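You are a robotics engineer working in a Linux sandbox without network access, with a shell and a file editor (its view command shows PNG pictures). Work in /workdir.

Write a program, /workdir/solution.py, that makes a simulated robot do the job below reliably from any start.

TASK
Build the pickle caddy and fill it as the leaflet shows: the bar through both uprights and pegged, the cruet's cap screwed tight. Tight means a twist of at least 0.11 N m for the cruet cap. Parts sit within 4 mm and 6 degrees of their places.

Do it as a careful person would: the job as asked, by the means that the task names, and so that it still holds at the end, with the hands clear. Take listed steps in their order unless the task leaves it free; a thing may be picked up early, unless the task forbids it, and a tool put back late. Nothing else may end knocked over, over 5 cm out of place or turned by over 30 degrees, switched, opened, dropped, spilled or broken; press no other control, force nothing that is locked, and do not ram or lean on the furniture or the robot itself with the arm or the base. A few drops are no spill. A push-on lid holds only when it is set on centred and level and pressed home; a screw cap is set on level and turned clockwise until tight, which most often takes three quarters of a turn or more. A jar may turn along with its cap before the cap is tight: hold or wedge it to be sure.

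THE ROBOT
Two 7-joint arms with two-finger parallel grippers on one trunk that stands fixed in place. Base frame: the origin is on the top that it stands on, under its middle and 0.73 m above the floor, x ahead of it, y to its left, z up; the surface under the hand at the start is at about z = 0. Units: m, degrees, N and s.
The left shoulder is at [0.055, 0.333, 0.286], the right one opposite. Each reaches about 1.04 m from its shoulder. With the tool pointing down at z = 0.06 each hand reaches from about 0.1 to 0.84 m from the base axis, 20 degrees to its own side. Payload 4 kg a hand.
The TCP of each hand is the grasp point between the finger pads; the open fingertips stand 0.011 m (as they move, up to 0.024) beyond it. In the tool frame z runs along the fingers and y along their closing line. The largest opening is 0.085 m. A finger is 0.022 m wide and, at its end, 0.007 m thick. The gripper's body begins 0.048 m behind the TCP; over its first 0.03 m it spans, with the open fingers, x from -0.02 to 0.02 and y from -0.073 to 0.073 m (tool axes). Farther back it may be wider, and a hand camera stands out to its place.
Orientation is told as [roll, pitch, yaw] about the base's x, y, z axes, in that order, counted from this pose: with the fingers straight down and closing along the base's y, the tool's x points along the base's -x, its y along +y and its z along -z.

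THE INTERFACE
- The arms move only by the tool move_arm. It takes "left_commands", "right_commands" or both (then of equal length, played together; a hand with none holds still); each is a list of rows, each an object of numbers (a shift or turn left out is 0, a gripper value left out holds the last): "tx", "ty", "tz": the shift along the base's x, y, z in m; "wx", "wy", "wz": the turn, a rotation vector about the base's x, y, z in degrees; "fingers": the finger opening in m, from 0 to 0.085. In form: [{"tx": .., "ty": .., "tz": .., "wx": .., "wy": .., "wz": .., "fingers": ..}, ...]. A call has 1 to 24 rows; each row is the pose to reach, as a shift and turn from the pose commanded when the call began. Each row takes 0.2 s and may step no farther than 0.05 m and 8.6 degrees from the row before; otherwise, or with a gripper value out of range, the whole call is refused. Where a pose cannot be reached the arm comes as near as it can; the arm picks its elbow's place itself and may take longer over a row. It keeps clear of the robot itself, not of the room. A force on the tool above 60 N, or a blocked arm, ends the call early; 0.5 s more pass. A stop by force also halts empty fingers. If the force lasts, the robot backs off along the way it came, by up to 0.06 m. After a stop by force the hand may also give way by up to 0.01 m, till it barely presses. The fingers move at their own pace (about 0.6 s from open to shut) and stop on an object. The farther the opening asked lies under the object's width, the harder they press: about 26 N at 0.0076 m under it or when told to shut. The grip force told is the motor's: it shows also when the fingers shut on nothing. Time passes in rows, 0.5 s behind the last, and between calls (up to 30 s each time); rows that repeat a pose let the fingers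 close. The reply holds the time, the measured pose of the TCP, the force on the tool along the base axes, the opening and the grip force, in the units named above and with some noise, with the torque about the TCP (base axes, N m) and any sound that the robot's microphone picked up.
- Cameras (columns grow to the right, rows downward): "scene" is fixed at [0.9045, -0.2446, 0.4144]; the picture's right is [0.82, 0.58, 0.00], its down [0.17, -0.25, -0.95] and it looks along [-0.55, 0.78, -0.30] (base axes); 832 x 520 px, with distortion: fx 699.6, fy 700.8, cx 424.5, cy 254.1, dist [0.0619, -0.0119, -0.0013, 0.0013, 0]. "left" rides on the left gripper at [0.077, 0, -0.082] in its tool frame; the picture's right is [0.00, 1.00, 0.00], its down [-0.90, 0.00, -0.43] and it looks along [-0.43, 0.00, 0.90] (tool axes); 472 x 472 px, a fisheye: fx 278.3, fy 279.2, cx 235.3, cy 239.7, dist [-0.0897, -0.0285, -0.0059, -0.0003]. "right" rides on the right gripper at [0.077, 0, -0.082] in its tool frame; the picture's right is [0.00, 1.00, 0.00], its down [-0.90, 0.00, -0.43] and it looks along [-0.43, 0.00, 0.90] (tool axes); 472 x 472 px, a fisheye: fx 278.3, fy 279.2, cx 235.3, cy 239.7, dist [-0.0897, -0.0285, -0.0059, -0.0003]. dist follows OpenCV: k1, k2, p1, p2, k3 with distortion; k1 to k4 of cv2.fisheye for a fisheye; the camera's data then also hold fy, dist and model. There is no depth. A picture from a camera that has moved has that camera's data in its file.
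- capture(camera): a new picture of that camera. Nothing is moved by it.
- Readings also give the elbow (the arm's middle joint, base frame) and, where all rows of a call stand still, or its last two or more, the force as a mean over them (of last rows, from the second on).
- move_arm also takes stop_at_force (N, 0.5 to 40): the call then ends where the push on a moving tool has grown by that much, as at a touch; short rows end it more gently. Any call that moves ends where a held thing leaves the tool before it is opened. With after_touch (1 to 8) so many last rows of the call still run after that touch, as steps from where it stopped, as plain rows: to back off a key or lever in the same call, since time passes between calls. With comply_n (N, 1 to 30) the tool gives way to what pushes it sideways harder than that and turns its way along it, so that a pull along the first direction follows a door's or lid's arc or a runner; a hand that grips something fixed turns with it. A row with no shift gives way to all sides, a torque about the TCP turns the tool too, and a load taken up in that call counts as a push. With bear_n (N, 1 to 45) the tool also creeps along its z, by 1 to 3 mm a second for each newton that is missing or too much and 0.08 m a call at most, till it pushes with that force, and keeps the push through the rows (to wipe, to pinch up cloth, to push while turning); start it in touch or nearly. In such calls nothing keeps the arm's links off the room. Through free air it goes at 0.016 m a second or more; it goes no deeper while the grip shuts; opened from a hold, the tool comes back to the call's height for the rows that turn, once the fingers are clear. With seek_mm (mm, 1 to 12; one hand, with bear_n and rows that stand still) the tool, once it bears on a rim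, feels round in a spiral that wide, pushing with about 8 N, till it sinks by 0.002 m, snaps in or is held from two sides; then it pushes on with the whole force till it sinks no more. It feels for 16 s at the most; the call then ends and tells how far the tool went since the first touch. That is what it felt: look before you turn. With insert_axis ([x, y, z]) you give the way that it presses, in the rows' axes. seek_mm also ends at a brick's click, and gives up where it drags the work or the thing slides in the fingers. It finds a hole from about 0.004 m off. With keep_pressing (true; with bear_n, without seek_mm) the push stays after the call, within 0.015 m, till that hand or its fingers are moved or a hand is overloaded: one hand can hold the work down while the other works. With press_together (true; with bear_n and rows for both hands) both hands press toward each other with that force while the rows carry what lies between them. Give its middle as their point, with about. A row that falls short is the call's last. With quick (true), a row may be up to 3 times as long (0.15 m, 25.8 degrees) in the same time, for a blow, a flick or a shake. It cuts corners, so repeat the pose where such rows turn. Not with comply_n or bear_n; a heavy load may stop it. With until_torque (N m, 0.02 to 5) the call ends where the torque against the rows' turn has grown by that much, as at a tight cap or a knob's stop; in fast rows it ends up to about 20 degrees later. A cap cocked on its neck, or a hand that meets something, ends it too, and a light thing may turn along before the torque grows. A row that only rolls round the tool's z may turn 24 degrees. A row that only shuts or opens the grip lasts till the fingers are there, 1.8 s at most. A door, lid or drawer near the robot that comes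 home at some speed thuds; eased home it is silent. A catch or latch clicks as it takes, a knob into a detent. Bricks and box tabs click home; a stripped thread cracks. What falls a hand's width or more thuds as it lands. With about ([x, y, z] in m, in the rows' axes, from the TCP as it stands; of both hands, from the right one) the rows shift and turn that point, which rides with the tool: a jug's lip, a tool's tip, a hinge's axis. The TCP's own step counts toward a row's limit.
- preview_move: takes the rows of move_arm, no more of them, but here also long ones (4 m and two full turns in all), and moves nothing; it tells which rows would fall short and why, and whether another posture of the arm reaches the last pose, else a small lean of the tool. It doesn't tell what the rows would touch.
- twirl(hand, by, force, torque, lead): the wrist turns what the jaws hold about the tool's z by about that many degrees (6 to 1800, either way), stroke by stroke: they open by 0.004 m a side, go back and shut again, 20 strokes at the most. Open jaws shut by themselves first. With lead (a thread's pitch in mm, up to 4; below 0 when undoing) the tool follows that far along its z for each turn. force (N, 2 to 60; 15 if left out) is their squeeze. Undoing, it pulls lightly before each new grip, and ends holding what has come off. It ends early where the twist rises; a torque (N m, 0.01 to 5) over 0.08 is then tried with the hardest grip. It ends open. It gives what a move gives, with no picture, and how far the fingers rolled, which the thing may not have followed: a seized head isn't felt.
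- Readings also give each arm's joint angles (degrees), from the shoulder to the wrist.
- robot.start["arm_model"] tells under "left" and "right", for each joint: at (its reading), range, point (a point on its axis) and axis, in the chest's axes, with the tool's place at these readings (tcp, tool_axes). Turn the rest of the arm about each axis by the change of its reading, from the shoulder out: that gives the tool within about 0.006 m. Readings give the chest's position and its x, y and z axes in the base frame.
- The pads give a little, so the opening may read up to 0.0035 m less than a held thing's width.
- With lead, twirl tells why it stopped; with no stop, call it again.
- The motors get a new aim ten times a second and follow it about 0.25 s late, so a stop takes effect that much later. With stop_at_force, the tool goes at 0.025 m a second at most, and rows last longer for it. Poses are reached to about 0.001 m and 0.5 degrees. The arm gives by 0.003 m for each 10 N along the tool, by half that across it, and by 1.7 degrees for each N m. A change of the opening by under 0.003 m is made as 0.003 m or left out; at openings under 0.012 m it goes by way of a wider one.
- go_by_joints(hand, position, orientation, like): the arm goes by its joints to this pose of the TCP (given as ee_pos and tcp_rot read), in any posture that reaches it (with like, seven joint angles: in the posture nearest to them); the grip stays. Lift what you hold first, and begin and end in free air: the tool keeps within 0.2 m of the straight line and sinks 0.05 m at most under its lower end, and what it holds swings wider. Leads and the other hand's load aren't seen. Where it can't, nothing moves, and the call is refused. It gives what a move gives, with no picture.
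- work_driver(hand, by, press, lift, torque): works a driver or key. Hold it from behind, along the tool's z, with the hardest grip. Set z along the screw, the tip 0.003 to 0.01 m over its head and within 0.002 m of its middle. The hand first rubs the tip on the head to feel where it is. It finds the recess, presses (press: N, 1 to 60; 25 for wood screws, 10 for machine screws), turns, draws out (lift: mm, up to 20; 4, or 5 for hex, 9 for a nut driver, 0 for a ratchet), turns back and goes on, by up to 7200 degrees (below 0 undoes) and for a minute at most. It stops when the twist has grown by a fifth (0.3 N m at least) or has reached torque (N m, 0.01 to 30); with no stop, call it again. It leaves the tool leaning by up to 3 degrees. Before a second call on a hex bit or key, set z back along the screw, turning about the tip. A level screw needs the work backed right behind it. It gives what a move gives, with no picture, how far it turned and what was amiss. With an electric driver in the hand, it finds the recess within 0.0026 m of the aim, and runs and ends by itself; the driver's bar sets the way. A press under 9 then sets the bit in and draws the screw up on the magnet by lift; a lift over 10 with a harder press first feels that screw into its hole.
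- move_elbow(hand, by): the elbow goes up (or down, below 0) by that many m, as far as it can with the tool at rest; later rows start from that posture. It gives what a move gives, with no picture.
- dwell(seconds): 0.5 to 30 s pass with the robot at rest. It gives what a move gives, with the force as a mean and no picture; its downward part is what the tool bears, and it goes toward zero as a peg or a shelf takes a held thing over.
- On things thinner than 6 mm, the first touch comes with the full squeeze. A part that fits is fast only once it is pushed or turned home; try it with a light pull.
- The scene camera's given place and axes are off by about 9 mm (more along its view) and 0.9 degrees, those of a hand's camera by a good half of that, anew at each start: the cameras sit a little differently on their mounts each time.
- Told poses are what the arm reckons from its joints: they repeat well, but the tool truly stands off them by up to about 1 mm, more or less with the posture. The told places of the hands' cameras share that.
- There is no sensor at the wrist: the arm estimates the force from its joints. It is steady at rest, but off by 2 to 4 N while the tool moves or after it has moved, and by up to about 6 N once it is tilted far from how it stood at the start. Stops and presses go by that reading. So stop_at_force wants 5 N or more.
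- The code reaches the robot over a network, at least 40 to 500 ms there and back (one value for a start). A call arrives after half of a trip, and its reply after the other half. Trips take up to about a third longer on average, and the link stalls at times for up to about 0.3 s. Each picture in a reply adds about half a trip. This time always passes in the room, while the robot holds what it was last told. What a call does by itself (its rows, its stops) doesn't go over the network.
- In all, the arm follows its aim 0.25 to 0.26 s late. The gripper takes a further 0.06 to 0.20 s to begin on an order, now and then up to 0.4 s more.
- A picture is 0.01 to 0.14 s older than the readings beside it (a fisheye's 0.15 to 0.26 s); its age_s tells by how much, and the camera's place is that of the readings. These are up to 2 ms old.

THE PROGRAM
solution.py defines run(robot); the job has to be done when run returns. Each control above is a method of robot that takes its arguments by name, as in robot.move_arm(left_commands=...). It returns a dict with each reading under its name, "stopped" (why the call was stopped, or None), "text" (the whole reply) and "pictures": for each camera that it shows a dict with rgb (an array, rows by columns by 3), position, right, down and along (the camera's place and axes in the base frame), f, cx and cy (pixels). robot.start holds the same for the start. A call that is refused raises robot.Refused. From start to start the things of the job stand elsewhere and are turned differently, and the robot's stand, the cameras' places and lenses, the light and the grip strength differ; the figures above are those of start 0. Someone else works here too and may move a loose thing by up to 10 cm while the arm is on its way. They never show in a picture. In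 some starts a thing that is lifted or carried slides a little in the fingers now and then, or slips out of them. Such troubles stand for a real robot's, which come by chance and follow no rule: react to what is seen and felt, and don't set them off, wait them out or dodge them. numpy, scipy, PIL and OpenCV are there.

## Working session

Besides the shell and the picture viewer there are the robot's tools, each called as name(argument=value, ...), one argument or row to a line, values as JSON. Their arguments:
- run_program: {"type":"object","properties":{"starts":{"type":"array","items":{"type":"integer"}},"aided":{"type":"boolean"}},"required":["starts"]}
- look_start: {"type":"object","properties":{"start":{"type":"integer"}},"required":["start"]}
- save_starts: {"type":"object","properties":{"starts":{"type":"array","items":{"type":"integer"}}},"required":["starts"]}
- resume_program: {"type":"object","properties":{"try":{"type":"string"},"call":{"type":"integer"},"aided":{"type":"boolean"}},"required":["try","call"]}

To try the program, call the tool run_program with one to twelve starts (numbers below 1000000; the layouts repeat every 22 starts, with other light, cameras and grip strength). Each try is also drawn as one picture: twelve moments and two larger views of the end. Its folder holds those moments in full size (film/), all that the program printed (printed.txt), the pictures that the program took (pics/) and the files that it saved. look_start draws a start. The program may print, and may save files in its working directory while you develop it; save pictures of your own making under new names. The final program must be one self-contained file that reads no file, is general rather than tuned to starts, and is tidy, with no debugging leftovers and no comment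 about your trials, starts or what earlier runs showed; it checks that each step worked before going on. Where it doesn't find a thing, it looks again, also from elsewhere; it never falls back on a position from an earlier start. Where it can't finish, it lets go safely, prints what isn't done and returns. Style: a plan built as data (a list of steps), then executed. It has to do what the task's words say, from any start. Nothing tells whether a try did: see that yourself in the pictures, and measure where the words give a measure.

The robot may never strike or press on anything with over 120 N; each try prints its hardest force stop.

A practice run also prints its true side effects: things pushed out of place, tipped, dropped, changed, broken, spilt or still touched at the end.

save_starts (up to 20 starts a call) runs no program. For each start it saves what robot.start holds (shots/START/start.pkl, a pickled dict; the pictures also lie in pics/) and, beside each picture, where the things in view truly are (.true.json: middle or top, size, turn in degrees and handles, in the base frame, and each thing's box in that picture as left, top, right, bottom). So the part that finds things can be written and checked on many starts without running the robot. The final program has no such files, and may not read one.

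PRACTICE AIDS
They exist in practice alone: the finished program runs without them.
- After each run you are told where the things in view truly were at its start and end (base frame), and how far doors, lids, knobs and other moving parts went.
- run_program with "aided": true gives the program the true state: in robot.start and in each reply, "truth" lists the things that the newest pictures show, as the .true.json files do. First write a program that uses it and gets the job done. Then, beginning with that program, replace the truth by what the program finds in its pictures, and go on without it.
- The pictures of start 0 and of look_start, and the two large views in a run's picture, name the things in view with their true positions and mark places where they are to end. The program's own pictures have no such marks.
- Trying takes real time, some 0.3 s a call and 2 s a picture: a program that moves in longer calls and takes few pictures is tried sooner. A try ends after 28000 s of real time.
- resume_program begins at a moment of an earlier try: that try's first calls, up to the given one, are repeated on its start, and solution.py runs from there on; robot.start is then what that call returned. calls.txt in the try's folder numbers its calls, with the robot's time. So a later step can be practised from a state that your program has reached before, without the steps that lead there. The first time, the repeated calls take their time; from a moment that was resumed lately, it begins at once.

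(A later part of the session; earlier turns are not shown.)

```bash
cd /workdir && ls && ls src dev runs && wc -l src/*.py
```

```text
build.sh
dev
pics
runs
shots
solution.py
src
start0
tab.py
tab2.py
dev:
e1.py
e2.py
e3.py
e4.py
e5.py
e6.py
e7.py
e8.py
ehead.py
load.py
mini.py
rec.py
t1.py
t2.py
t3.py
v.py

runs:
002_start1
004_start0
005_start8
006_start8
007_start1
007_start10
007_start11
007_start12
007_start13
007_start17
007_start2
007_start3
007_start4
007_start6
007_start7
007_start9
008_start8
009_start8
010_start8
011_start8
012_start8
013_start8
014_start8
015_start8
016_start8

src:
10_geometry.py
20_parts.py
30_views.py
35_fit.py
40_find.py
50_arm.py
  259 src/10_geometry.py
   75 src/20_parts.py
  125 src/30_views.py
  116 src/35_fit.py
  152 src/40_find.py
   62 src/50_arm.py
  789 total
```

```bash
cd /workdir && cat src/10_geometry.py src/20_parts.py
```

```text
"""Builds the pickle caddy with the left arm and fills it as its leaflet shows.

The parts are found by fitting their known shapes to pictures of the hand camera. The job is
the list PLAN at the end of this file; each step is planned, carried out and checked in turn.
Lengths are in metres and angles in radians, but for tables that say otherwise.
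"""
import itertools
from dataclasses import dataclass, field

import cv2
import numpy as np
from scipy.spatial.transform import Rotation

MM = 0.001
DEG = np.pi / 180
X, Y, Z = np.eye(3)


class Trouble(Exception):
    """An attempt at a step did not work out."""


# ---------------------------------------------------------------- geometry

def norm(v):
    return np.linalg.norm(v, axis=-1)


def unit(v):
    v = np.asarray(v, float)
    return v / np.maximum(norm(v)[..., None], 1e-12)


def turn(vector):
    return Rotation.from_rotvec(vector).as_matrix()


def turn_vector(rotation):
    return Rotation.from_matrix(rotation).as_rotvec()


def swing(a, b):
    """The smallest rotation that takes direction a to direction b."""
    axis = np.cross(a, b)
    if norm(axis) < 1e-9:
        axis = np.cross(a, X if abs(a[0]) < 0.9 else Y)
    return turn(unit(axis) * angle_between(a, b))


def angle_between(a, b):
    return np.arctan2(norm(np.cross(a, b)), np.dot(a, b))


def wrap(angle):
    return (angle + np.pi) % (2 * np.pi) - np.pi


def frame(position=(0, 0, 0), rotation=None):
    pose = np.eye(4)
    pose[:3, 3] = position
    if rotation is not None:
        pose[:3, :3] = rotation
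    return pose


def inverse(pose):
    return frame(-pose[:3, 3] @ pose[:3, :3], pose[:3, :3].T)


def carry(pose, points):
    """Points given in the pose's axes, told in the outer axes."""
    return points @ pose[:3, :3].T + pose[:3, 3]


def local(pose, points):
    """Points given in the outer axes, told in the pose's axes."""
    return (points - pose[:3, 3]) @ pose[:3, :3]


def shifted(pose, shift):
    return frame(pose[:3, 3] + shift, pose[:3, :3])


def turned(pose, rotation, about):
    return frame(about + rotation @ (pose[:3, 3] - about), rotation @ pose[:3, :3])


def heading(direction):
    return np.arctan2(direction[1], direction[0])


def level(angle):
    return np.array([np.cos(angle), np.sin(angle), 0.0])


def tilt_of(pose):
    return angle_between(pose[:3, 2], Z)


def spread(low, high, step):
    """Evenly spaced middles of the pieces into which low..high is cut."""
    count = max(1, int(np.ceil((high - low) / step)))
    return low + (np.arange(count) + 0.5) * (high - low) / count


# ---------------------------------------------------------------- solids

class Solid:
    """A shape with a bounding box (low, high), a signed distance, skin points and edges."""
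    low = high = skin = None
    round = False

    @property
    def middle(self):
        return (self.low + self.high) / 2

    @property
    def radius(self):
        return norm(self.high - self.low) / 2

    def cuts(self, starts, directions, near, far, depth=0.15 * MM):
        """Which rays pass through the solid between the distances near and far."""
        slopes = np.where(np.abs(directions) < 1e-9, 1e-9, directions)
        a, b = (self.low + depth - starts) / slopes, (self.high - depth - starts) / slopes
        enter = np.maximum(np.minimum(a, b).max(axis=1), near)
        leave = np.minimum(np.maximum(a, b).min(axis=1), far)
        hit = leave > enter
        if hit.any():
            steps = enter[hit, None] + (leave - enter)[hit, None] * spread(0, 1, 1 / 24)
            points = starts[hit, None] + steps[..., None] * directions[hit, None]
            hit[hit] = self.distance(points).min(axis=1) < -depth
        return hit


class Lathe(Solid):
    """A solid of revolution about z; its profile (radius, height in mm) runs from foot to top."""
    round = True
    CELL, BORDER = 0.25 * MM, 10 * MM

    def __init__(self, profile):
        self.profile = np.array(profile, float) * MM
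        radius, height = self.profile.max(axis=0)
        self.low, self.high = np.array([-radius, -radius, 0]), np.array([radius, radius, height])
        runs = np.diff(self.profile, axis=0)
        self.normals = unit(np.c_[runs[:, 1], -runs[:, 0]])
        self.table = self._distance_table(radius, height)
        rings = [a + t * run for a, run in zip(self.profile, runs)
                 for t in np.r_[0, spread(0, 1, 5 * MM / norm(run))]]
        self.skin = np.vstack([self._ring(r, z, 5 * MM)[0] for r, z in rings])

    def _distance_table(self, radius, height):
        r, z = np.meshgrid(np.arange(0, radius + self.BORDER, self.CELL),
                           np.arange(-self.BORDER, height + self.BORDER, self.CELL), indexing="ij")
        grid = np.stack([r, z], axis=-1)
        nearest, inside = np.full(r.shape, np.inf), np.zeros(r.shape, bool)
        for a, b in zip(self.profile, self.profile[1:]):
            t = np.clip((grid - a) @ (b - a) / ((b - a) @ (b - a)), 0, 1)
            nearest = np.minimum(nearest, norm(grid - a - t[..., None] * (b - a)))
            if a[1] != b[1]:
                crossing = a[0] + (z - a[1]) * (b[0] - a[0]) / (b[1] - a[1])
                inside ^= ((a[1] > z) != (b[1] > z)) & (r < crossing)
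        return np.where(inside, -nearest, nearest)

    @staticmethod
    def _ring(r, z, step):
        angles = spread(0, 2 * np.pi, min(step / max(r, MM), 30 * DEG))
        outward = np.c_[np.cos(angles), np.sin(angles), 0 * angles]
        return r * outward + z * Z, outward

    def distance(self, points):
        r = np.hypot(points[..., 0], points[..., 1]) / self.CELL
        z = (points[..., 2] + self.BORDER) / self.CELL
        i, j = np.minimum(r, self.table.shape[0] - 1), np.clip(z, 0, self.table.shape[1] - 1)
        beyond = np.hypot(r - i, z - j) * self.CELL
        near = self.table[np.rint(i).astype(int), np.rint(j).astype(int)]
        return np.where(beyond > 0, np.maximum(near + 0.7 * beyond, beyond + self.BORDER * 0.9), near)

    def edges(self, eye, step):
        """Points and tangents of the rims and outlines that face the eye."""
        points, tangents = [], []
        for (r, z), before, after in zip(self.profile[1:-1], self.normals, self.normals[1:]):
            if before[0] * after[1] - before[1] * after[0] <= 0:
                continue
            ring, outward = self._ring(r, z, step)
            sight = np.c_[np.sum((eye - ring) * outward, axis=1), eye[2] - ring[:, 2]]
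            first, second = sight @ before > 0, sight @ after > 0
            keep = (first | second) if before @ after < 0.6 else (first != second)
            points.append(ring[keep])
            tangents.append(np.cross(Z, outward[keep]))
        for a, b, (out, up) in zip(self.profile, self.profile[1:], self.normals):
            grazing = (a[0] - up * (eye[2] - a[1]) / max(out, 1e-6)) / max(norm(eye[:2]), 1e-6)
            if out < 0.1 or abs(grazing) >= 1:
                continue
            along = a + spread(0, 1, step / norm(b - a))[:, None] * (b - a)
            for side in (-1, 1):
                outward = level(heading(eye) + side * np.arccos(grazing))
                points.append(along[:, :1] * outward + along[:, 1:] * Z)
                tangents.append(np.tile(unit((b - a)[0] * outward + (b - a)[1] * Z), (len(along), 1)))
        return np.vstack(points), np.vstack(tangents)


def box_distance(points, low, high):
    gap = np.maximum(low - points, points - high)
    return np.sqrt(np.square(np.maximum(gap, 0)).sum(axis=-1)) + np.minimum(gap.max(axis=-1), 0)


class Blocks(Solid):
    """Boxes (x0, x1, y0, y1, z0, z1) less box holes and upright bores (x, y, r, floor), in mm."""

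    def __init__(self, boxes, holes=(), bores=(), outlined=True):
        self.boxes = [np.reshape(b, (3, 2)).T * MM for b in boxes]
        self.holes = [np.reshape(b, (3, 2)).T * MM for b in holes]
        self.bores = np.reshape(bores, (-1, 4)) * MM
        self.low = np.min([b[0] for b in self.boxes], axis=0)
        self.high = np.max([b[1] for b in self.boxes], axis=0)
        if outlined:
            self.lines = self._outer_edges()
            self.skin = self._skin()

    def distance(self, points):
        d = np.min([box_distance(points, *b) for b in self.boxes], axis=0)
        for hole in self.holes:
            d = np.maximum(d, -box_distance(points, *hole))
        for x, y, r, floor in self.bores:
            wall = r - np.hypot(points[..., 0] - x, points[..., 1] - y)
            d = np.maximum(d, np.minimum(wall, points[..., 2] - floor))
        return d

    def _outer_edges(self):
        points, tangents = [], []
        holes = [np.clip(hole, self.low, self.high) for hole in self.holes]
        for box, axis, i, j in itertools.product(self.boxes + holes, range(3), (0, 1), (0, 1)):
            u, v = (axis + 1) % 3, (axis + 2) % 3
            line = np.zeros((len(spread(*box[:, axis], MM)), 3))
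            line[:, axis], line[:, u], line[:, v] = spread(*box[:, axis], MM), box[i, u], box[j, v]
            filled = sum(self.distance(line + 0.2 * MM * (a * np.eye(3)[u] + b * np.eye(3)[v])) < 0
                         for a in (-1, 1) for b in (-1, 1))
            points.append(line[filled == 1])
            tangents.append(np.tile(np.eye(3)[axis], (len(points[-1]), 1)))
        for x, y, r, _ in self.bores:
            ring, outward = Lathe._ring(r, self.high[2], MM)
            points.append(ring + (x, y, 0))
            tangents.append(np.cross(Z, outward))
        return np.vstack(points), np.vstack(tangents)

    def _skin(self):
        step = max(4 * MM, self.radius / 14)
        points = [self.lines[0][::int(step / MM)]]
        for box, axis, side in itertools.product(self.boxes, range(3), (0, 1)):
            ticks = [box[side:side + 1, k] if k == axis else spread(*box[:, k], step) for k in range(3)]
            face = np.array(list(itertools.product(*ticks)))
            points.append(face[np.abs(self.distance(face)) < 1e-6])
        return np.vstack(points)

    def edges(self, eye, step):
        every = max(1, int(round(step / MM)))
        return self.lines[0][every // 2::every], self.lines[1][every // 2::every]


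# ---------------------------------------------------------------- the parts (sizes in mm)

BOARD_TOP = 12 * MM
WELLS = {"cruet": (-36, 36, 23.7, 6), "shaker": (36, 36, 17.7, 6),
         "white crock": (-36, -35, 28.7, 6), "blue crock": (36, -35, 28.7, 6)}
SLOT_X, PEG_X, WINDOW_Z = 88, 100, 126

BASE = Blocks([(-105, 105, -75, 75, 0, 24)],
              [(x - 5.3, x + 5.3, -18.3, 18.3, 6, 30) for x in (-SLOT_X, SLOT_X)], list(WELLS.values()))
UPRIGHT = Blocks([(-5, 5, -28, 28, 18, 146), (-5, 5, -18, 18, 0, 18)],
                 [(-9, 9, -9, 9, WINDOW_Z - 9, WINDOW_Z + 9)])
PEG = Blocks([(-3.5, 3.5, -12, 12, 22, 52), (-3.5, 3.5, -3.5, 3.5, 0, 22)])
BAR = Blocks([(-125, 125, -8, 8, -8, 8)], [(x - 4.1, x + 4.1, -4.1, 4.1, -12, 12) for x in (-PEG_X, PEG_X)])
CROCK = Lathe([(0, 0), (28, 0), (28, 52), (24.5, 52), (24.5, 30), (0, 30)])
LID = Lathe([(0, 0), (24.5, 0), (24.5, 5), (28, 5), (28, 8), (14, 12), (7.8, 12), (7.8, 26), (0, 26)])
CRUET = Lathe([(0, 0), (23, 0), (23, 51), (14, 62), (10.6, 62), (10.6, 74), (8, 74), (8, 73), (0, 73)])
CAP = Lathe([(0, 12), (12, 12), (12, 0), (16, 0), (16, 14), (14, 17), (9, 19), (3.5, 20), (2.5, 28), (0, 28)])
SHAKER = Lathe([(0, 0), (17, 0), (17, 56.5), (17.3, 56.5), (17.3, 59.5), (17, 59.5), (17, 78), (13, 78),
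                (13, 80), (0, 80)])
BOARD = Blocks([(-150, 150, -360, 360, 0, 12)])
LEAFLET = Blocks([(-328, 0, -210, 210, -2, 0)])
LEAFLET_SLOPE = 54 * DEG
UPRIGHT_RACK = Blocks([(-11, 11, -24, 24, 0, 16)], [(-5.6, 5.6, -18.6, 18.6, -1, 30)])
PEG_RACK = Blocks([(-11, 11, -11, 11, 0, 18)], [(-4.2, 4.2, -4.2, 4.2, -1, 30)])


@dataclass(eq=False)
class Thing:
    """Something in the room, with the pose at which it is believed to be."""
    name: str
    solid: Solid
    paint: str = None
    pose: np.ndarray = None

    @property
    def centre(self):
        return carry(self.pose, self.solid.middle)

    def distance(self, points):
        return self.solid.distance(local(self.pose, points))

    def at(self, pose):
        return Thing(self.name, self.solid, self.paint, pose)


PARTS = {"base": (BASE, "wood"), "upright 1": (UPRIGHT, "wood"), "upright 2": (UPRIGHT, "wood"),
         "bar": (BAR, "teak"), "shaker": (SHAKER, "yellow"), "cruet": (CRUET, "brown"),
         "blue crock": (CROCK, "blue"), "blue lid": (LID, "blue"),
         "white crock": (CROCK, "cream"), "white lid": (LID, "white"),
         "peg 1": (PEG, "red"), "peg 2": (PEG, "red"), "cap": (CAP, "red")}


# ---------------------------------------------------------------- the hand (tool axes, mm)

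def fingertip(opening):
    """How far the fingertips stand beyond the TCP."""
    return np.sqrt((57 * MM) ** 2 - (opening / 2 - 4.9 * MM) ** 2) - 32.3 * MM


def hand_boxes(opening):
    """The hand as boxes: first the two pads and the two fingers, then links, body and cameras."""
    half, tip = opening / 2 / MM, fingertip(opening) / MM
    knuckle_y, knuckle_z = np.interp(half, (0, 25, 42.5), (63, 69, 69)), np.interp(half, (0, 42.5), (-63, -92))
    one_side = [(-11, 11, half, half + 7, tip - 38, tip), (-11, 11, half + 7, half + 13, tip - 38, tip - 5),
                (-15, 15, half + 1, half + 20, tip - 45, tip - 36), (-15, 15, half + 1, half + 33, tip - 54, tip - 42)]
    for t in (0.17, 0.5, 0.83):
        z = tip - 50 + t * (knuckle_z - tip + 50)
        outer = half + 33 + min(1, t + 0.17) * (knuckle_y - half - 33)
        inner = max(0, half + 1 - (t + 0.17) * half * 1.1)
        one_side.append((-19, 19, inner, max(outer, half + 33), z - 9, z + 9))
    both = [b for x0, x1, y0, y1, z0, z1 in one_side for b in ((x0, x1, y0, y1, z0, z1), (x0, x1, -y1, -y0, z0, z1))]
    return both + [(-17, 17, -30, 30, -100, -48), (-36, 36, -38, 38, -165, -98), (-56, -30, -20, 20, -122, -82),
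                   (62, 98, -14, 14, -118, -82), (35, 76, -46, 46, -168, -130), (-44, 44, -44, 44, -330, -165)]
```

```bash
cd /workdir && cat src/30_views.py src/35_fit.py
```

```text
# ---------------------------------------------------------------- pictures

def ramp(value, zero, one):
    return np.clip((value - zero) / (one - zero), 0, 1)


def band(value, a, b, c, d):
    return ramp(value, a, b) * ramp(value, d, c)


PAINTS = {
    "red": lambda hue, sat, light: band(hue, -22, -12, 9, 14) * ramp(sat, 0.35, 0.55) * ramp(light, 0.12, 0.25),
    "brown": lambda hue, sat, light: band(hue, 2, 9, 28, 36) * ramp(sat, 0.2, 0.36) * band(light, 0.04, 0.1, 0.75, 0.95),
    "teak": lambda hue, sat, light: band(hue, 8, 14, 30, 35) * ramp(sat, 0.28, 0.42) * ramp(light, 0.15, 0.3),
    "wood": lambda hue, sat, light: band(hue, 24, 31, 62, 72) * band(sat, 0.1, 0.2, 0.74, 0.86) * ramp(light, 0.2, 0.35),
    "yellow": lambda hue, sat, light: band(hue, 28, 36, 60, 70) * ramp(sat, 0.58, 0.72) * ramp(light, 0.15, 0.3),
    "blue": lambda hue, sat, light: band(hue, -165, -152, -122, -108) * ramp(sat, 0.25, 0.42) * ramp(light, 0.05, 0.12),
    "cream": lambda hue, sat, light: band(hue, 10, 28, 65, 90) * band(sat, 0.03, 0.07, 0.26, 0.34) * ramp(light, 0.3, 0.5),
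    "white": lambda hue, sat, light: ramp(sat, 0.18, 0.11) * ramp(light, 0.85, 1.2),
    "black": lambda hue, sat, light: ramp(sat, 0.45, 0.3) * ramp(light, 0.75, 0.55),
}


class Mount:
    """How the hand camera truly sits, against where it is told to sit."""

    def __init__(self):
        self.offset = np.eye(4)


class View:
    """One picture of the hand camera."""

    def __init__(self, picture, tool, opening, mount):
        axes = Rotation.from_matrix(np.array([picture["right"], picture["down"], picture["along"]]).T)
        self.told, self.mount, self.tool = frame(picture["position"], axes.as_matrix()), mount, tool
        self.focal = np.array([picture["f"], picture["fy"]])
        self.middle = np.array([picture["cx"], picture["cy"]])
        self.lens = np.r_[1, picture["dist"]]
        boxes = hand_boxes(opening)
        self.hand = [Thing("hand", Blocks(part, outlined=False), pose=tool)
                     for part in (boxes[0:4:2], boxes[1:4:2], boxes[4:14:2], boxes[5:14:2], boxes[14:15])]
        self.rgb = np.asarray(picture["rgb"], np.uint8)
        smooth = cv2.GaussianBlur(self.rgb.astype(np.float32), (0, 0), 0.7)
        smooth = smooth / self._table_colour(smooth)
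        hue, sat, light = cv2.split(cv2.cvtColor(smooth, cv2.COLOR_RGB2HSV))
        self.tones = (hue + 180) % 360 - 180, sat, light
        red, green, blue = cv2.split(smooth)
        self.shades = cv2.merge([(red + green + blue) / 3, 0.8 * (red - green), 0.6 * (green - blue)])
        self._paints = {}
        self.past_hand = np.ones(self.rgb.shape[:2], np.float32)
        for box in boxes[:15]:
            corners = np.array(list(itertools.product(*np.reshape(box, (3, 2))))) * MM
            cv2.fillConvexPoly(self.past_hand, self.hull(carry(tool, corners)), 0)
        self.past_hand = cv2.erode(self.past_hand, np.ones((15, 15)))

    @staticmethod
    def _table_colour(image):
        pixels = image[:image.shape[0] * 2 // 3:3, ::3].reshape(-1, 3)
        top = pixels.max(axis=1)
        grey = pixels[(top - pixels.min(axis=1) < 0.2 * top) & (top > 110) & (top < 250)]
        if len(grey) < 100:
            return np.full(3, 200, np.float32)
        cast = np.median(grey / grey.mean(axis=1, keepdims=True), axis=0)
        return (cast * max(160, np.percentile(grey.mean(axis=1), 65))).astype(np.float32)

    @property
    def pose(self):
        return self.told @ self.mount.offset

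    @property
    def eye(self):
        return self.pose[:3, 3]

    def paint(self, name):
        """For each pixel, how well its colour suits that paint."""
        if name not in self._paints:
            self._paints[name] = PAINTS[name](*self.tones).astype(np.float32)
        return self._paints[name]

    def _bend(self, angle):
        return angle * np.polynomial.polynomial.polyval(angle * angle, self.lens)

    def lens_pixels(self, seen):
        off_axis = np.maximum(np.hypot(seen[..., 0], seen[..., 1]), 1e-9)
        angle = np.arctan2(off_axis, seen[..., 2])
        bent = self._bend(np.minimum(angle, 1.15)) + np.maximum(angle - 1.15, 0)
        return seen[..., :2] * (bent / off_axis)[..., None] * self.focal + self.middle

    def pixels(self, points):
        return self.lens_pixels(local(self.pose, points))

    def hull(self, points):
        return cv2.convexHull(np.rint(self.pixels(points)).astype(np.int32))

    def rays(self, pixels):
        flat = (np.asarray(pixels, float) - self.middle) / self.focal
        angles = np.linspace(0, 1.15, 200)
        angle = np.interp(norm(flat), self._bend(angles), angles)[..., None]
        return np.concatenate([unit(flat) * np.sin(angle), np.cos(angle)], axis=-1) @ self.pose[:3, :3].T

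    def on_level(self, pixels, height):
        rays = self.rays(pixels)
        return self.eye + rays * ((height - self.eye[2]) / np.minimum(rays[..., 2:], -0.05))

    def shows(self, pixels):
        size = np.array(self.rgb.shape[1::-1])
        return np.all((pixels > 4) & (pixels < size - 5), axis=-1) & (norm((pixels - self.middle) / self.focal) < 0.88)

    def hidden(self, points, things, margin=0.0):
        """Which points lie behind one of the things, or within the margin of doing so."""
        result = np.zeros(len(points), bool)
        for thing in things:
            starts, eye = local(thing.pose, points), local(thing.pose, self.eye)
            result |= thing.solid.cuts(starts, unit(eye - starts), MM + 2 * margin, norm(eye - starts), 0.15 * MM - margin)
        return result


def sample(image, pixels):
    """The image's values at an array of pixel positions."""
    flat = np.asarray(pixels, np.float32).reshape(-1, pixels.shape[-2], 2)
    values = cv2.remap(image, flat, None, cv2.INTER_LINEAR, borderMode=cv2.BORDER_REPLICATE)
    return values.reshape(pixels.shape[:-1] + image.shape[2:])


# ---------------------------------------------------------------- fitting shapes to pictures

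class Outline:
    """The edges of a thing that one view should show."""

    def __init__(self, view, thing, others=()):
        self.view, self.thing = view, thing
        eye = local(thing.pose, view.eye)
        pixel = norm(eye - thing.solid.middle) / view.focal[0]
        points, tangents = thing.solid.edges(eye, max(MM, 2 * pixel, thing.solid.radius / 70))
        for things, margin in (([], 0), ([thing], 0), (view.hand, 1.2 * MM), (others, 0.5 * MM + pixel)):
            placed = carry(thing.pose, points)
            keep = ~view.hidden(placed, things, margin) if things else view.shows(view.pixels(placed))
            points, tangents = points[keep], tangents[keep]
        sight = unit(points - eye)
        across = np.cross(tangents, sight)
        keep = norm(across) > 0.25
        self.points, sight, across = points[keep], sight[keep], unit(across[keep])
        ahead, behind = (thing.solid.cuts(self.points + side * 1.5 * pixel * across, sight, -1, 1) for side in (1, -1))
        self.rim = ahead != behind
        self.outward = np.where((ahead & ~behind)[:, None], -across, across)

    def __len__(self):
        return len(self.points)

    def search(self, reach):
        """Looks for each point's edge within so many pixels; keeps its place and how clear it is."""
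        view, pose = self.view, self.thing.pose
        pixels = view.pixels(carry(pose, self.points))
        self.normals = unit(view.pixels(carry(pose, self.points + MM * self.outward)) - pixels)
        steps = np.arange(-reach - 3, reach + 3.1, 0.5)
        lines = pixels[:, None] + steps[:, None] * self.normals[:, None]
        beside = self.normals[:, None, ::-1] * (0.8, -0.8)
        shades = (sample(view.shades, lines + beside) + sample(view.shades, lines - beside)) / 2
        slope = norm(shades[:, 2:] - shades[:, :-2])
        strength = slope[:, 5:-5]
        peaks = (strength >= slope[:, 4:-6]) & (strength > slope[:, 6:-4])
        paint = sample(view.paint(self.thing.paint), lines)
        within, beyond = (paint[:, :-12] + paint[:, 2:-10]) / 2, (paint[:, 12:] + paint[:, 10:-2]) / 2
        suits = np.where(self.rim[:, None], within * (1 - 0.55 * beyond), 0.7 * np.maximum(within, beyond))
        clear = peaks * strength ** 2 / (strength ** 2 + 0.025 ** 2) * (0.2 + 0.8 * suits)
        favour = (0.6 + 0.4 * strength / (strength + 0.1)) * np.exp(-0.7 * (steps[6:-6] / reach) ** 2)
        rows, best = np.arange(len(self)), np.argmax(clear * favour, axis=1)
        a, b, c = (slope[rows, best + 5 + k] for k in (-1, 0, 1))
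        self.offsets = steps[best + 6] + 0.25 * np.clip((c - a) / np.maximum(2 * b - a - c, 1e-9), -2, 2)
        self.found = pixels + self.offsets[:, None] * self.normals
        self.clear = clear[rows, best]

    def equations(self, spread_px):
        """Weighted misses, and how they change with the thing's pose and with the camera's mount."""
        view, camera = self.view, self.view.pose
        placed = carry(self.thing.pose, self.points)
        seen = local(camera, placed)
        pixels = view.lens_pixels(seen)
        slopes = np.stack([np.sum((view.lens_pixels(seen + 1e-5 * axis) - pixels) * self.normals, axis=1) / 1e-5
                           for axis in (X, Y, Z)], axis=1)
        misses = np.sum((self.found - pixels) * self.normals, axis=1)
        weights = np.sqrt(self.clear / (1 + (misses / spread_px) ** 2) ** 2)
        outer = slopes @ camera[:3, :3].T
        by_thing = np.c_[outer, np.cross(placed - self.thing.centre, outer)]
        by_mount = -np.c_[slopes, np.cross(seen, slopes)]
        return weights * misses, weights[:, None] * by_thing, weights[:, None] * by_mount


@dataclass
class Belief:
    """How far a thing may lie from a pose: shifts in mm and turns in degrees along the axes."""
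    pose: np.ndarray
    shifts: tuple = (20, 20, 20)
    turns: tuple = (30, 30, 30)
    axes: np.ndarray = field(default_factory=lambda: np.eye(3))

    def equations(self, thing):
        gaps = np.r_[carry(self.pose, thing.solid.middle) - thing.centre,
                     turn_vector(self.pose[:3, :3] @ thing.pose[:3, :3].T)]
        rows = np.kron(np.eye(2), self.axes.T) / np.r_[np.multiply(self.shifts, MM), np.multiply(self.turns, DEG)][:, None]
        return rows @ gaps, rows


def fit(thing, views, belief=None, others=(), reaches=(6, 4, 2.5, 2), mount=None):
    """Moves the thing (and the mount, if given) till its edges lie on those in the views."""
    belief = belief or Belief(thing.pose)
    for number, reach in enumerate(reaches):
        if number == 0 or reaches[number - 1] > 2.6:
            outlines = [o for o in (Outline(view, thing, others) for view in views) if len(o) > 3]
        for outline in outlines:
            outline.search(reach)
        for _ in range(2):
            gaps, rows = belief.equations(thing)
            misses, slopes = [gaps], [np.c_[rows, np.zeros((6, 6))]]
            for outline in outlines:
                miss, by_thing, by_mount = outline.equations(0.45 * reach)
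                misses.append(miss)
                slopes.append(np.c_[by_thing, by_mount])
            if mount is not None:
                leeway = np.repeat([5 * MM, DEG], 3)
                misses.append(-np.r_[mount.offset[:3, 3], turn_vector(mount.offset[:3, :3])] / leeway)
                slopes.append(np.c_[np.zeros((6, 6)), np.diag(1 / leeway)])
            step = np.linalg.lstsq(np.vstack(slopes)[:, :6 if mount is None else 12], np.concatenate(misses), rcond=None)[0]
            thing.pose = shifted(turned(thing.pose, turn(step[3:6]), thing.centre), step[:3])
            if mount is not None:
                mount.offset = mount.offset @ frame(step[6:9], turn(step[9:]))
    return agreement(outlines)


def agreement(outlines):
    """The share of the outlines' points that lie on a fitting edge; inner edges count less."""
    met, total = 0.0, 8.0
    for outline in outlines:
        outline.search(2)
        weights = np.where(outline.rim, 1.0, 0.35)
        met += np.sum(weights * np.minimum(outline.clear / 0.55, 1) * np.exp(-(outline.offsets / 1.1) ** 2))
        total += weights.sum()
    return met / total
```

```bash
cd /workdir && cat src/40_find.py src/50_arm.py; cat build.sh
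```

```text
# ---------------------------------------------------------------- finding things

WORK_AREA = np.array([[0.03, 0.08], [0.62, 1.22]])
MAP_CELL = 3 * MM


def resting(solid, rotation, height, at=(0, 0)):
    """The pose with that rotation in which the solid's lowest point is at that height."""
    middle = rotation @ solid.middle
    return frame((at[0] - middle[0], at[1] - middle[1], height - (solid.skin @ rotation[2]).min()), rotation)


def rests(solid):
    """The ways in which a solid may rest, each with the height at which it shows best from above."""
    if solid is BOARD:
        return [(frame(), BOARD_TOP)]
    if solid is LEAFLET:
        return [(frame(rotation=turn(LEAFLET_SLOPE * Y)), 10 * MM)]
    rotations = [np.eye(3)]
    if solid in (CRUET, SHAKER, UPRIGHT, PEG, BAR):
        rotations.append(turn(90 * DEG * (X if solid is BAR else Y)))
    poses = [resting(solid, rotation, BOARD_TOP) for rotation in rotations]
    return [(pose, carry(pose, solid.middle)[2] + (10 * MM if solid in (BASE, PEG) else 0)) for pose in poses]


def paint_map(views, paint, height, area):
    """How well each cell of a level at that height suits the paint, as a mean over the views."""
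    xs, ys = np.meshgrid(*(np.arange(low, high, MAP_CELL) for low, high in area.T), indexing="ij")
    points = np.stack([xs, ys, np.full(xs.shape, height)], axis=-1)
    total, weight = 0.0, 0.5
    for view in views:
        pixels = view.pixels(points)
        seen = view.shows(pixels) * sample(view.past_hand, pixels) / np.maximum(norm(points - view.eye), 0.3) ** 2
        total, weight = total + seen * sample(view.paint(paint), pixels), weight + seen
    return (total / weight).astype(np.float32), points


def footprint_kernel(points):
    """Weights that reward paint within the points' hull and punish it just outside."""
    half = int(norm(points).max() / MAP_CELL) + 6
    inside = np.zeros((2 * half + 1, 2 * half + 1), np.uint8)
    hull = cv2.convexHull(np.rint(16 * (points[:, ::-1] / MAP_CELL + half)).astype(np.int32))
    cv2.fillConvexPoly(inside, hull, 1, shift=4)
    ring = cv2.dilate(inside, cv2.getStructuringElement(cv2.MORPH_ELLIPSE, (9, 9))) - inside
    return (inside / inside.sum() - 0.8 * ring / ring.sum()).astype(np.float32)


def guesses(thing, views, area, others, count):
    """Rough poses at which the paint seen from above suits the thing's footprint, best first."""
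    found, solid = [], thing.solid
    for rest, height in rests(solid):
        image, points = paint_map(views, thing.paint, height, area)
        skin = carry(rest, solid.skin)
        outline = skin[np.abs(skin[:, 2] - height) < 25 * MM]
        step = min(20 * DEG, 8 * MM / solid.radius)
        yaws = [0.0] if solid.round and tilt_of(rest) < DEG else spread(-np.pi / 2, np.pi / 2, step)
        scores = np.array([cv2.filter2D(image, -1, footprint_kernel((outline @ turn(yaw * Z).T)[:, :2]),
                                        borderType=cv2.BORDER_CONSTANT) for yaw in yaws])
        best = scores.max(axis=0)
        for other in others:
            near = norm(points - other.centre) < other.solid.radius + 10 * MM
            best[near] *= other.distance(points[near]) > 4 * MM
        for _ in range(count):
            cell = np.unravel_index(best.argmax(), best.shape)
            pose = frame(points[cell] * (1, 1, 0), turn(yaws[scores[:, cell[0], cell[1]].argmax()] * Z)) @ rest
            found.append((best[cell], pose))
            best[norm(points - points[cell]) < min(solid.radius * 1.3, 60 * MM)] = 0
    found.sort(key=lambda guess: -guess[0])
    return [pose for score, pose in found[:count] if score > max(0.06, 0.35 * found[0][0])]


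def best_views(views, point, count=4):
    """The nearest views that show the point."""
    def shows(view):
        pixel = view.pixels(point[None])
        return view.shows(pixel)[0] and sample(view.past_hand, pixel)[0] > 0.5

    return sorted(filter(shows, views), key=lambda view: norm(view.eye - point))[:count]


def centre_on_paint(thing, views):
    """Shifts the thing to where the rays through the middles of its patches of paint meet."""
    for _ in range(3):
        centre = carry(thing.pose, thing.solid.skin.mean(axis=0))
        lhs, rhs = 0.05 * np.eye(3), 0.05 * centre
        for view in views:
            window = np.zeros_like(view.past_hand)
            reach = thing.solid.radius * view.focal[0] / norm(centre - view.eye)
            cv2.circle(window, tuple(map(int, view.pixels(centre))), int(reach), 1, -1)
            moments = cv2.moments(window * view.paint(thing.paint))
            if moments["m00"] > 0.3 * reach ** 2:
                ray = view.rays(np.array([moments["m10"], moments["m01"]]) / moments["m00"])
                lhs, rhs = lhs + np.eye(3) - np.outer(ray, ray), rhs + view.eye - ray * (ray @ view.eye)
        thing.pose = shifted(thing.pose, np.linalg.solve(lhs, rhs) - centre)


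def cover(thing, views):
    """How well the thing's silhouettes cover its paint and nothing else."""
    total = 0.0
    for view in views:
        hull = view.hull(carry(thing.pose, thing.solid.skin[::3]))
        left, top = np.maximum(hull.min(axis=0)[0], 0)
        right, bottom = hull.max(axis=0)[0] + 1
        paint = view.paint(thing.paint)[top:max(bottom, top), left:max(right, left)]
        if paint.size:
            mask = cv2.fillConvexPoly(np.zeros_like(paint), hull - (left, top), 1)
            total += np.sum(mask * (paint - 0.4)) * norm(thing.centre - view.eye) ** 2
    return total


def leanings(thing, views, count=4):
    """For a round thing of unknown lean: the poses worth a closer fit."""
    trial = thing.at(thing.pose)
    centre_on_paint(trial, views)
    middle = thing.solid.skin.mean(axis=0)
    centre = carry(trial.pose, middle)
    rotations = [turn(yaw * Z) @ turn(tilt * Y) for tilt in np.radians([22, 45, 90, 133])
                 for yaw in spread(0, 2 * np.pi, 25 * DEG / np.sin(tilt))]
    poses = sorted((frame(centre - rotation @ middle, rotation) for rotation in rotations),
                   key=lambda pose: -cover(thing.at(pose), views))
    chosen = [frame(centre - middle)]
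    for pose in poses:
        if len(chosen) <= count and all(angle_between(pose[:3, 2], other[:3, 2]) > 40 * DEG for other in chosen[1:]):
            chosen.append(pose)
    return chosen


def match(thing, views, others=()):
    """Fits the thing from a rough pose, whichever way round it lies; tells how well that went."""
    solid, start = thing.solid, thing.pose
    views = best_views(views, thing.centre) if solid.radius < 0.1 else views
    reaches, shifts, turns = (5, 3, 2, 2), (8, 8, 6), (3, 3, 10)
    if solid.round:
        poses, turns = leanings(thing, views), (15, 15, 15)
    elif solid is BASE or tilt_of(start) > 60 * DEG:
        poses = [start, turned(start, turn(np.pi * Z), thing.centre)]
    else:
        poses = [start]
    if solid in (BASE, BOARD, LEAFLET):
        reaches, shifts, turns = (12, 8, 5, 3, 2), (20, 20, 0.01), (0.01, 0.01, 10)
    trials = [thing.at(pose) for pose in poses]
    scores = [fit(trial, views, Belief(trial.pose, shifts, turns), others, reaches) for trial in trials]
    scores = [score * (1 - 0.03 * tilt_of(trial.pose)) for score, trial in zip(scores, trials)]
    thing.pose = trials[np.argmax(scores)].pose
    return max(scores)


def search(thing, views, others=(), area=WORK_AREA, count=3):
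    """The best fit of the thing anywhere in the area: how well it fits, and its pose."""
    trials = [thing.at(pose) for pose in guesses(thing, views, area, others, count)]
    results = [(match(trial, views, others), trial.pose) for trial in trials]
    return max(results, key=lambda result: result[0], default=(0.0, None))
# ---------------------------------------------------------------- moving an arm

POINTING_DOWN = np.diag([-1.0, 1.0, -1.0])
WIDE_OPEN = 85 * MM


def tool_axes(yaw, lean=(0, 0, 0)):
    return turn(lean) @ turn(yaw * Z) @ POINTING_DOWN


def gap_between(a, b):
    """The distance and the angle between two poses."""
    return norm(b[:3, 3] - a[:3, 3]), norm(turn_vector(b[:3, :3] @ a[:3, :3].T))


def line(start, end, step=45 * MM, angle=8 * DEG):
    """Poses along the straight way from start (left out) to end."""
    distance, rotation = gap_between(start, end)
    count = max(1, int(np.ceil(max(distance / step, rotation / angle))))
    shift, spin = end[:3, 3] - start[:3, 3], turn_vector(end[:3, :3] @ start[:3, :3].T)
    return [frame(start[:3, 3] + shift * k / count, turn(spin * k / count) @ start[:3, :3])
            for k in range(1, count + 1)]


class Arm:
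    """The readings and the moves of one arm."""

    def __init__(self, robot, side):
        self.robot, self.side = robot, side
        self.note(robot.start)

    def note(self, reply):
        def read(name):
            return np.array(reply[f"{self.side}_{name}"], float)

        rotation = Rotation.from_euler("xyz", read("tcp_rot"), degrees=True).as_matrix()
        self.pose = frame(read("ee_pos"), rotation @ POINTING_DOWN)
        self.opening, self.force, self.torque = float(read("opening")), read("wrist_force"), read("torque")
        self.stopped = reply["stopped"]

    def _commands(self, poses, opening=None):
        rows = []
        for pose in poses:
            step = np.r_[pose[:3, 3] - self.pose[:3, 3], turn_vector(pose[:3, :3] @ self.pose[:3, :3].T) / DEG]
            rows.append(dict(zip(("tx", "ty", "tz", "wx", "wy", "wz"), map(float, step))))
            if opening is not None:
                rows[-1]["fingers"] = float(np.clip(opening, 0, WIDE_OPEN))
        return {f"{self.side}_commands": rows}

    def play(self, poses, opening=None, **options):
        """Plays the poses as rows; tells whether all of them ran."""
        for rows in np.array_split(np.array(poses), (len(poses) + 20) // 21):
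            self.note(self.robot.move_arm(**self._commands(rows, opening), **options))
            if self.stopped:
                return False
        return True

    def move(self, pose, step=45 * MM, opening=None, **options):
        return self.play(line(self.pose, pose, step), opening, **options)

    def set_opening(self, opening):
        self.play([self.pose], opening)
#!/bin/bash
# build.sh [extra files...]: src modules, then extras, into solution.py
cd /workdir; cat src/[0-9]*.py "$@" > solution.py
```

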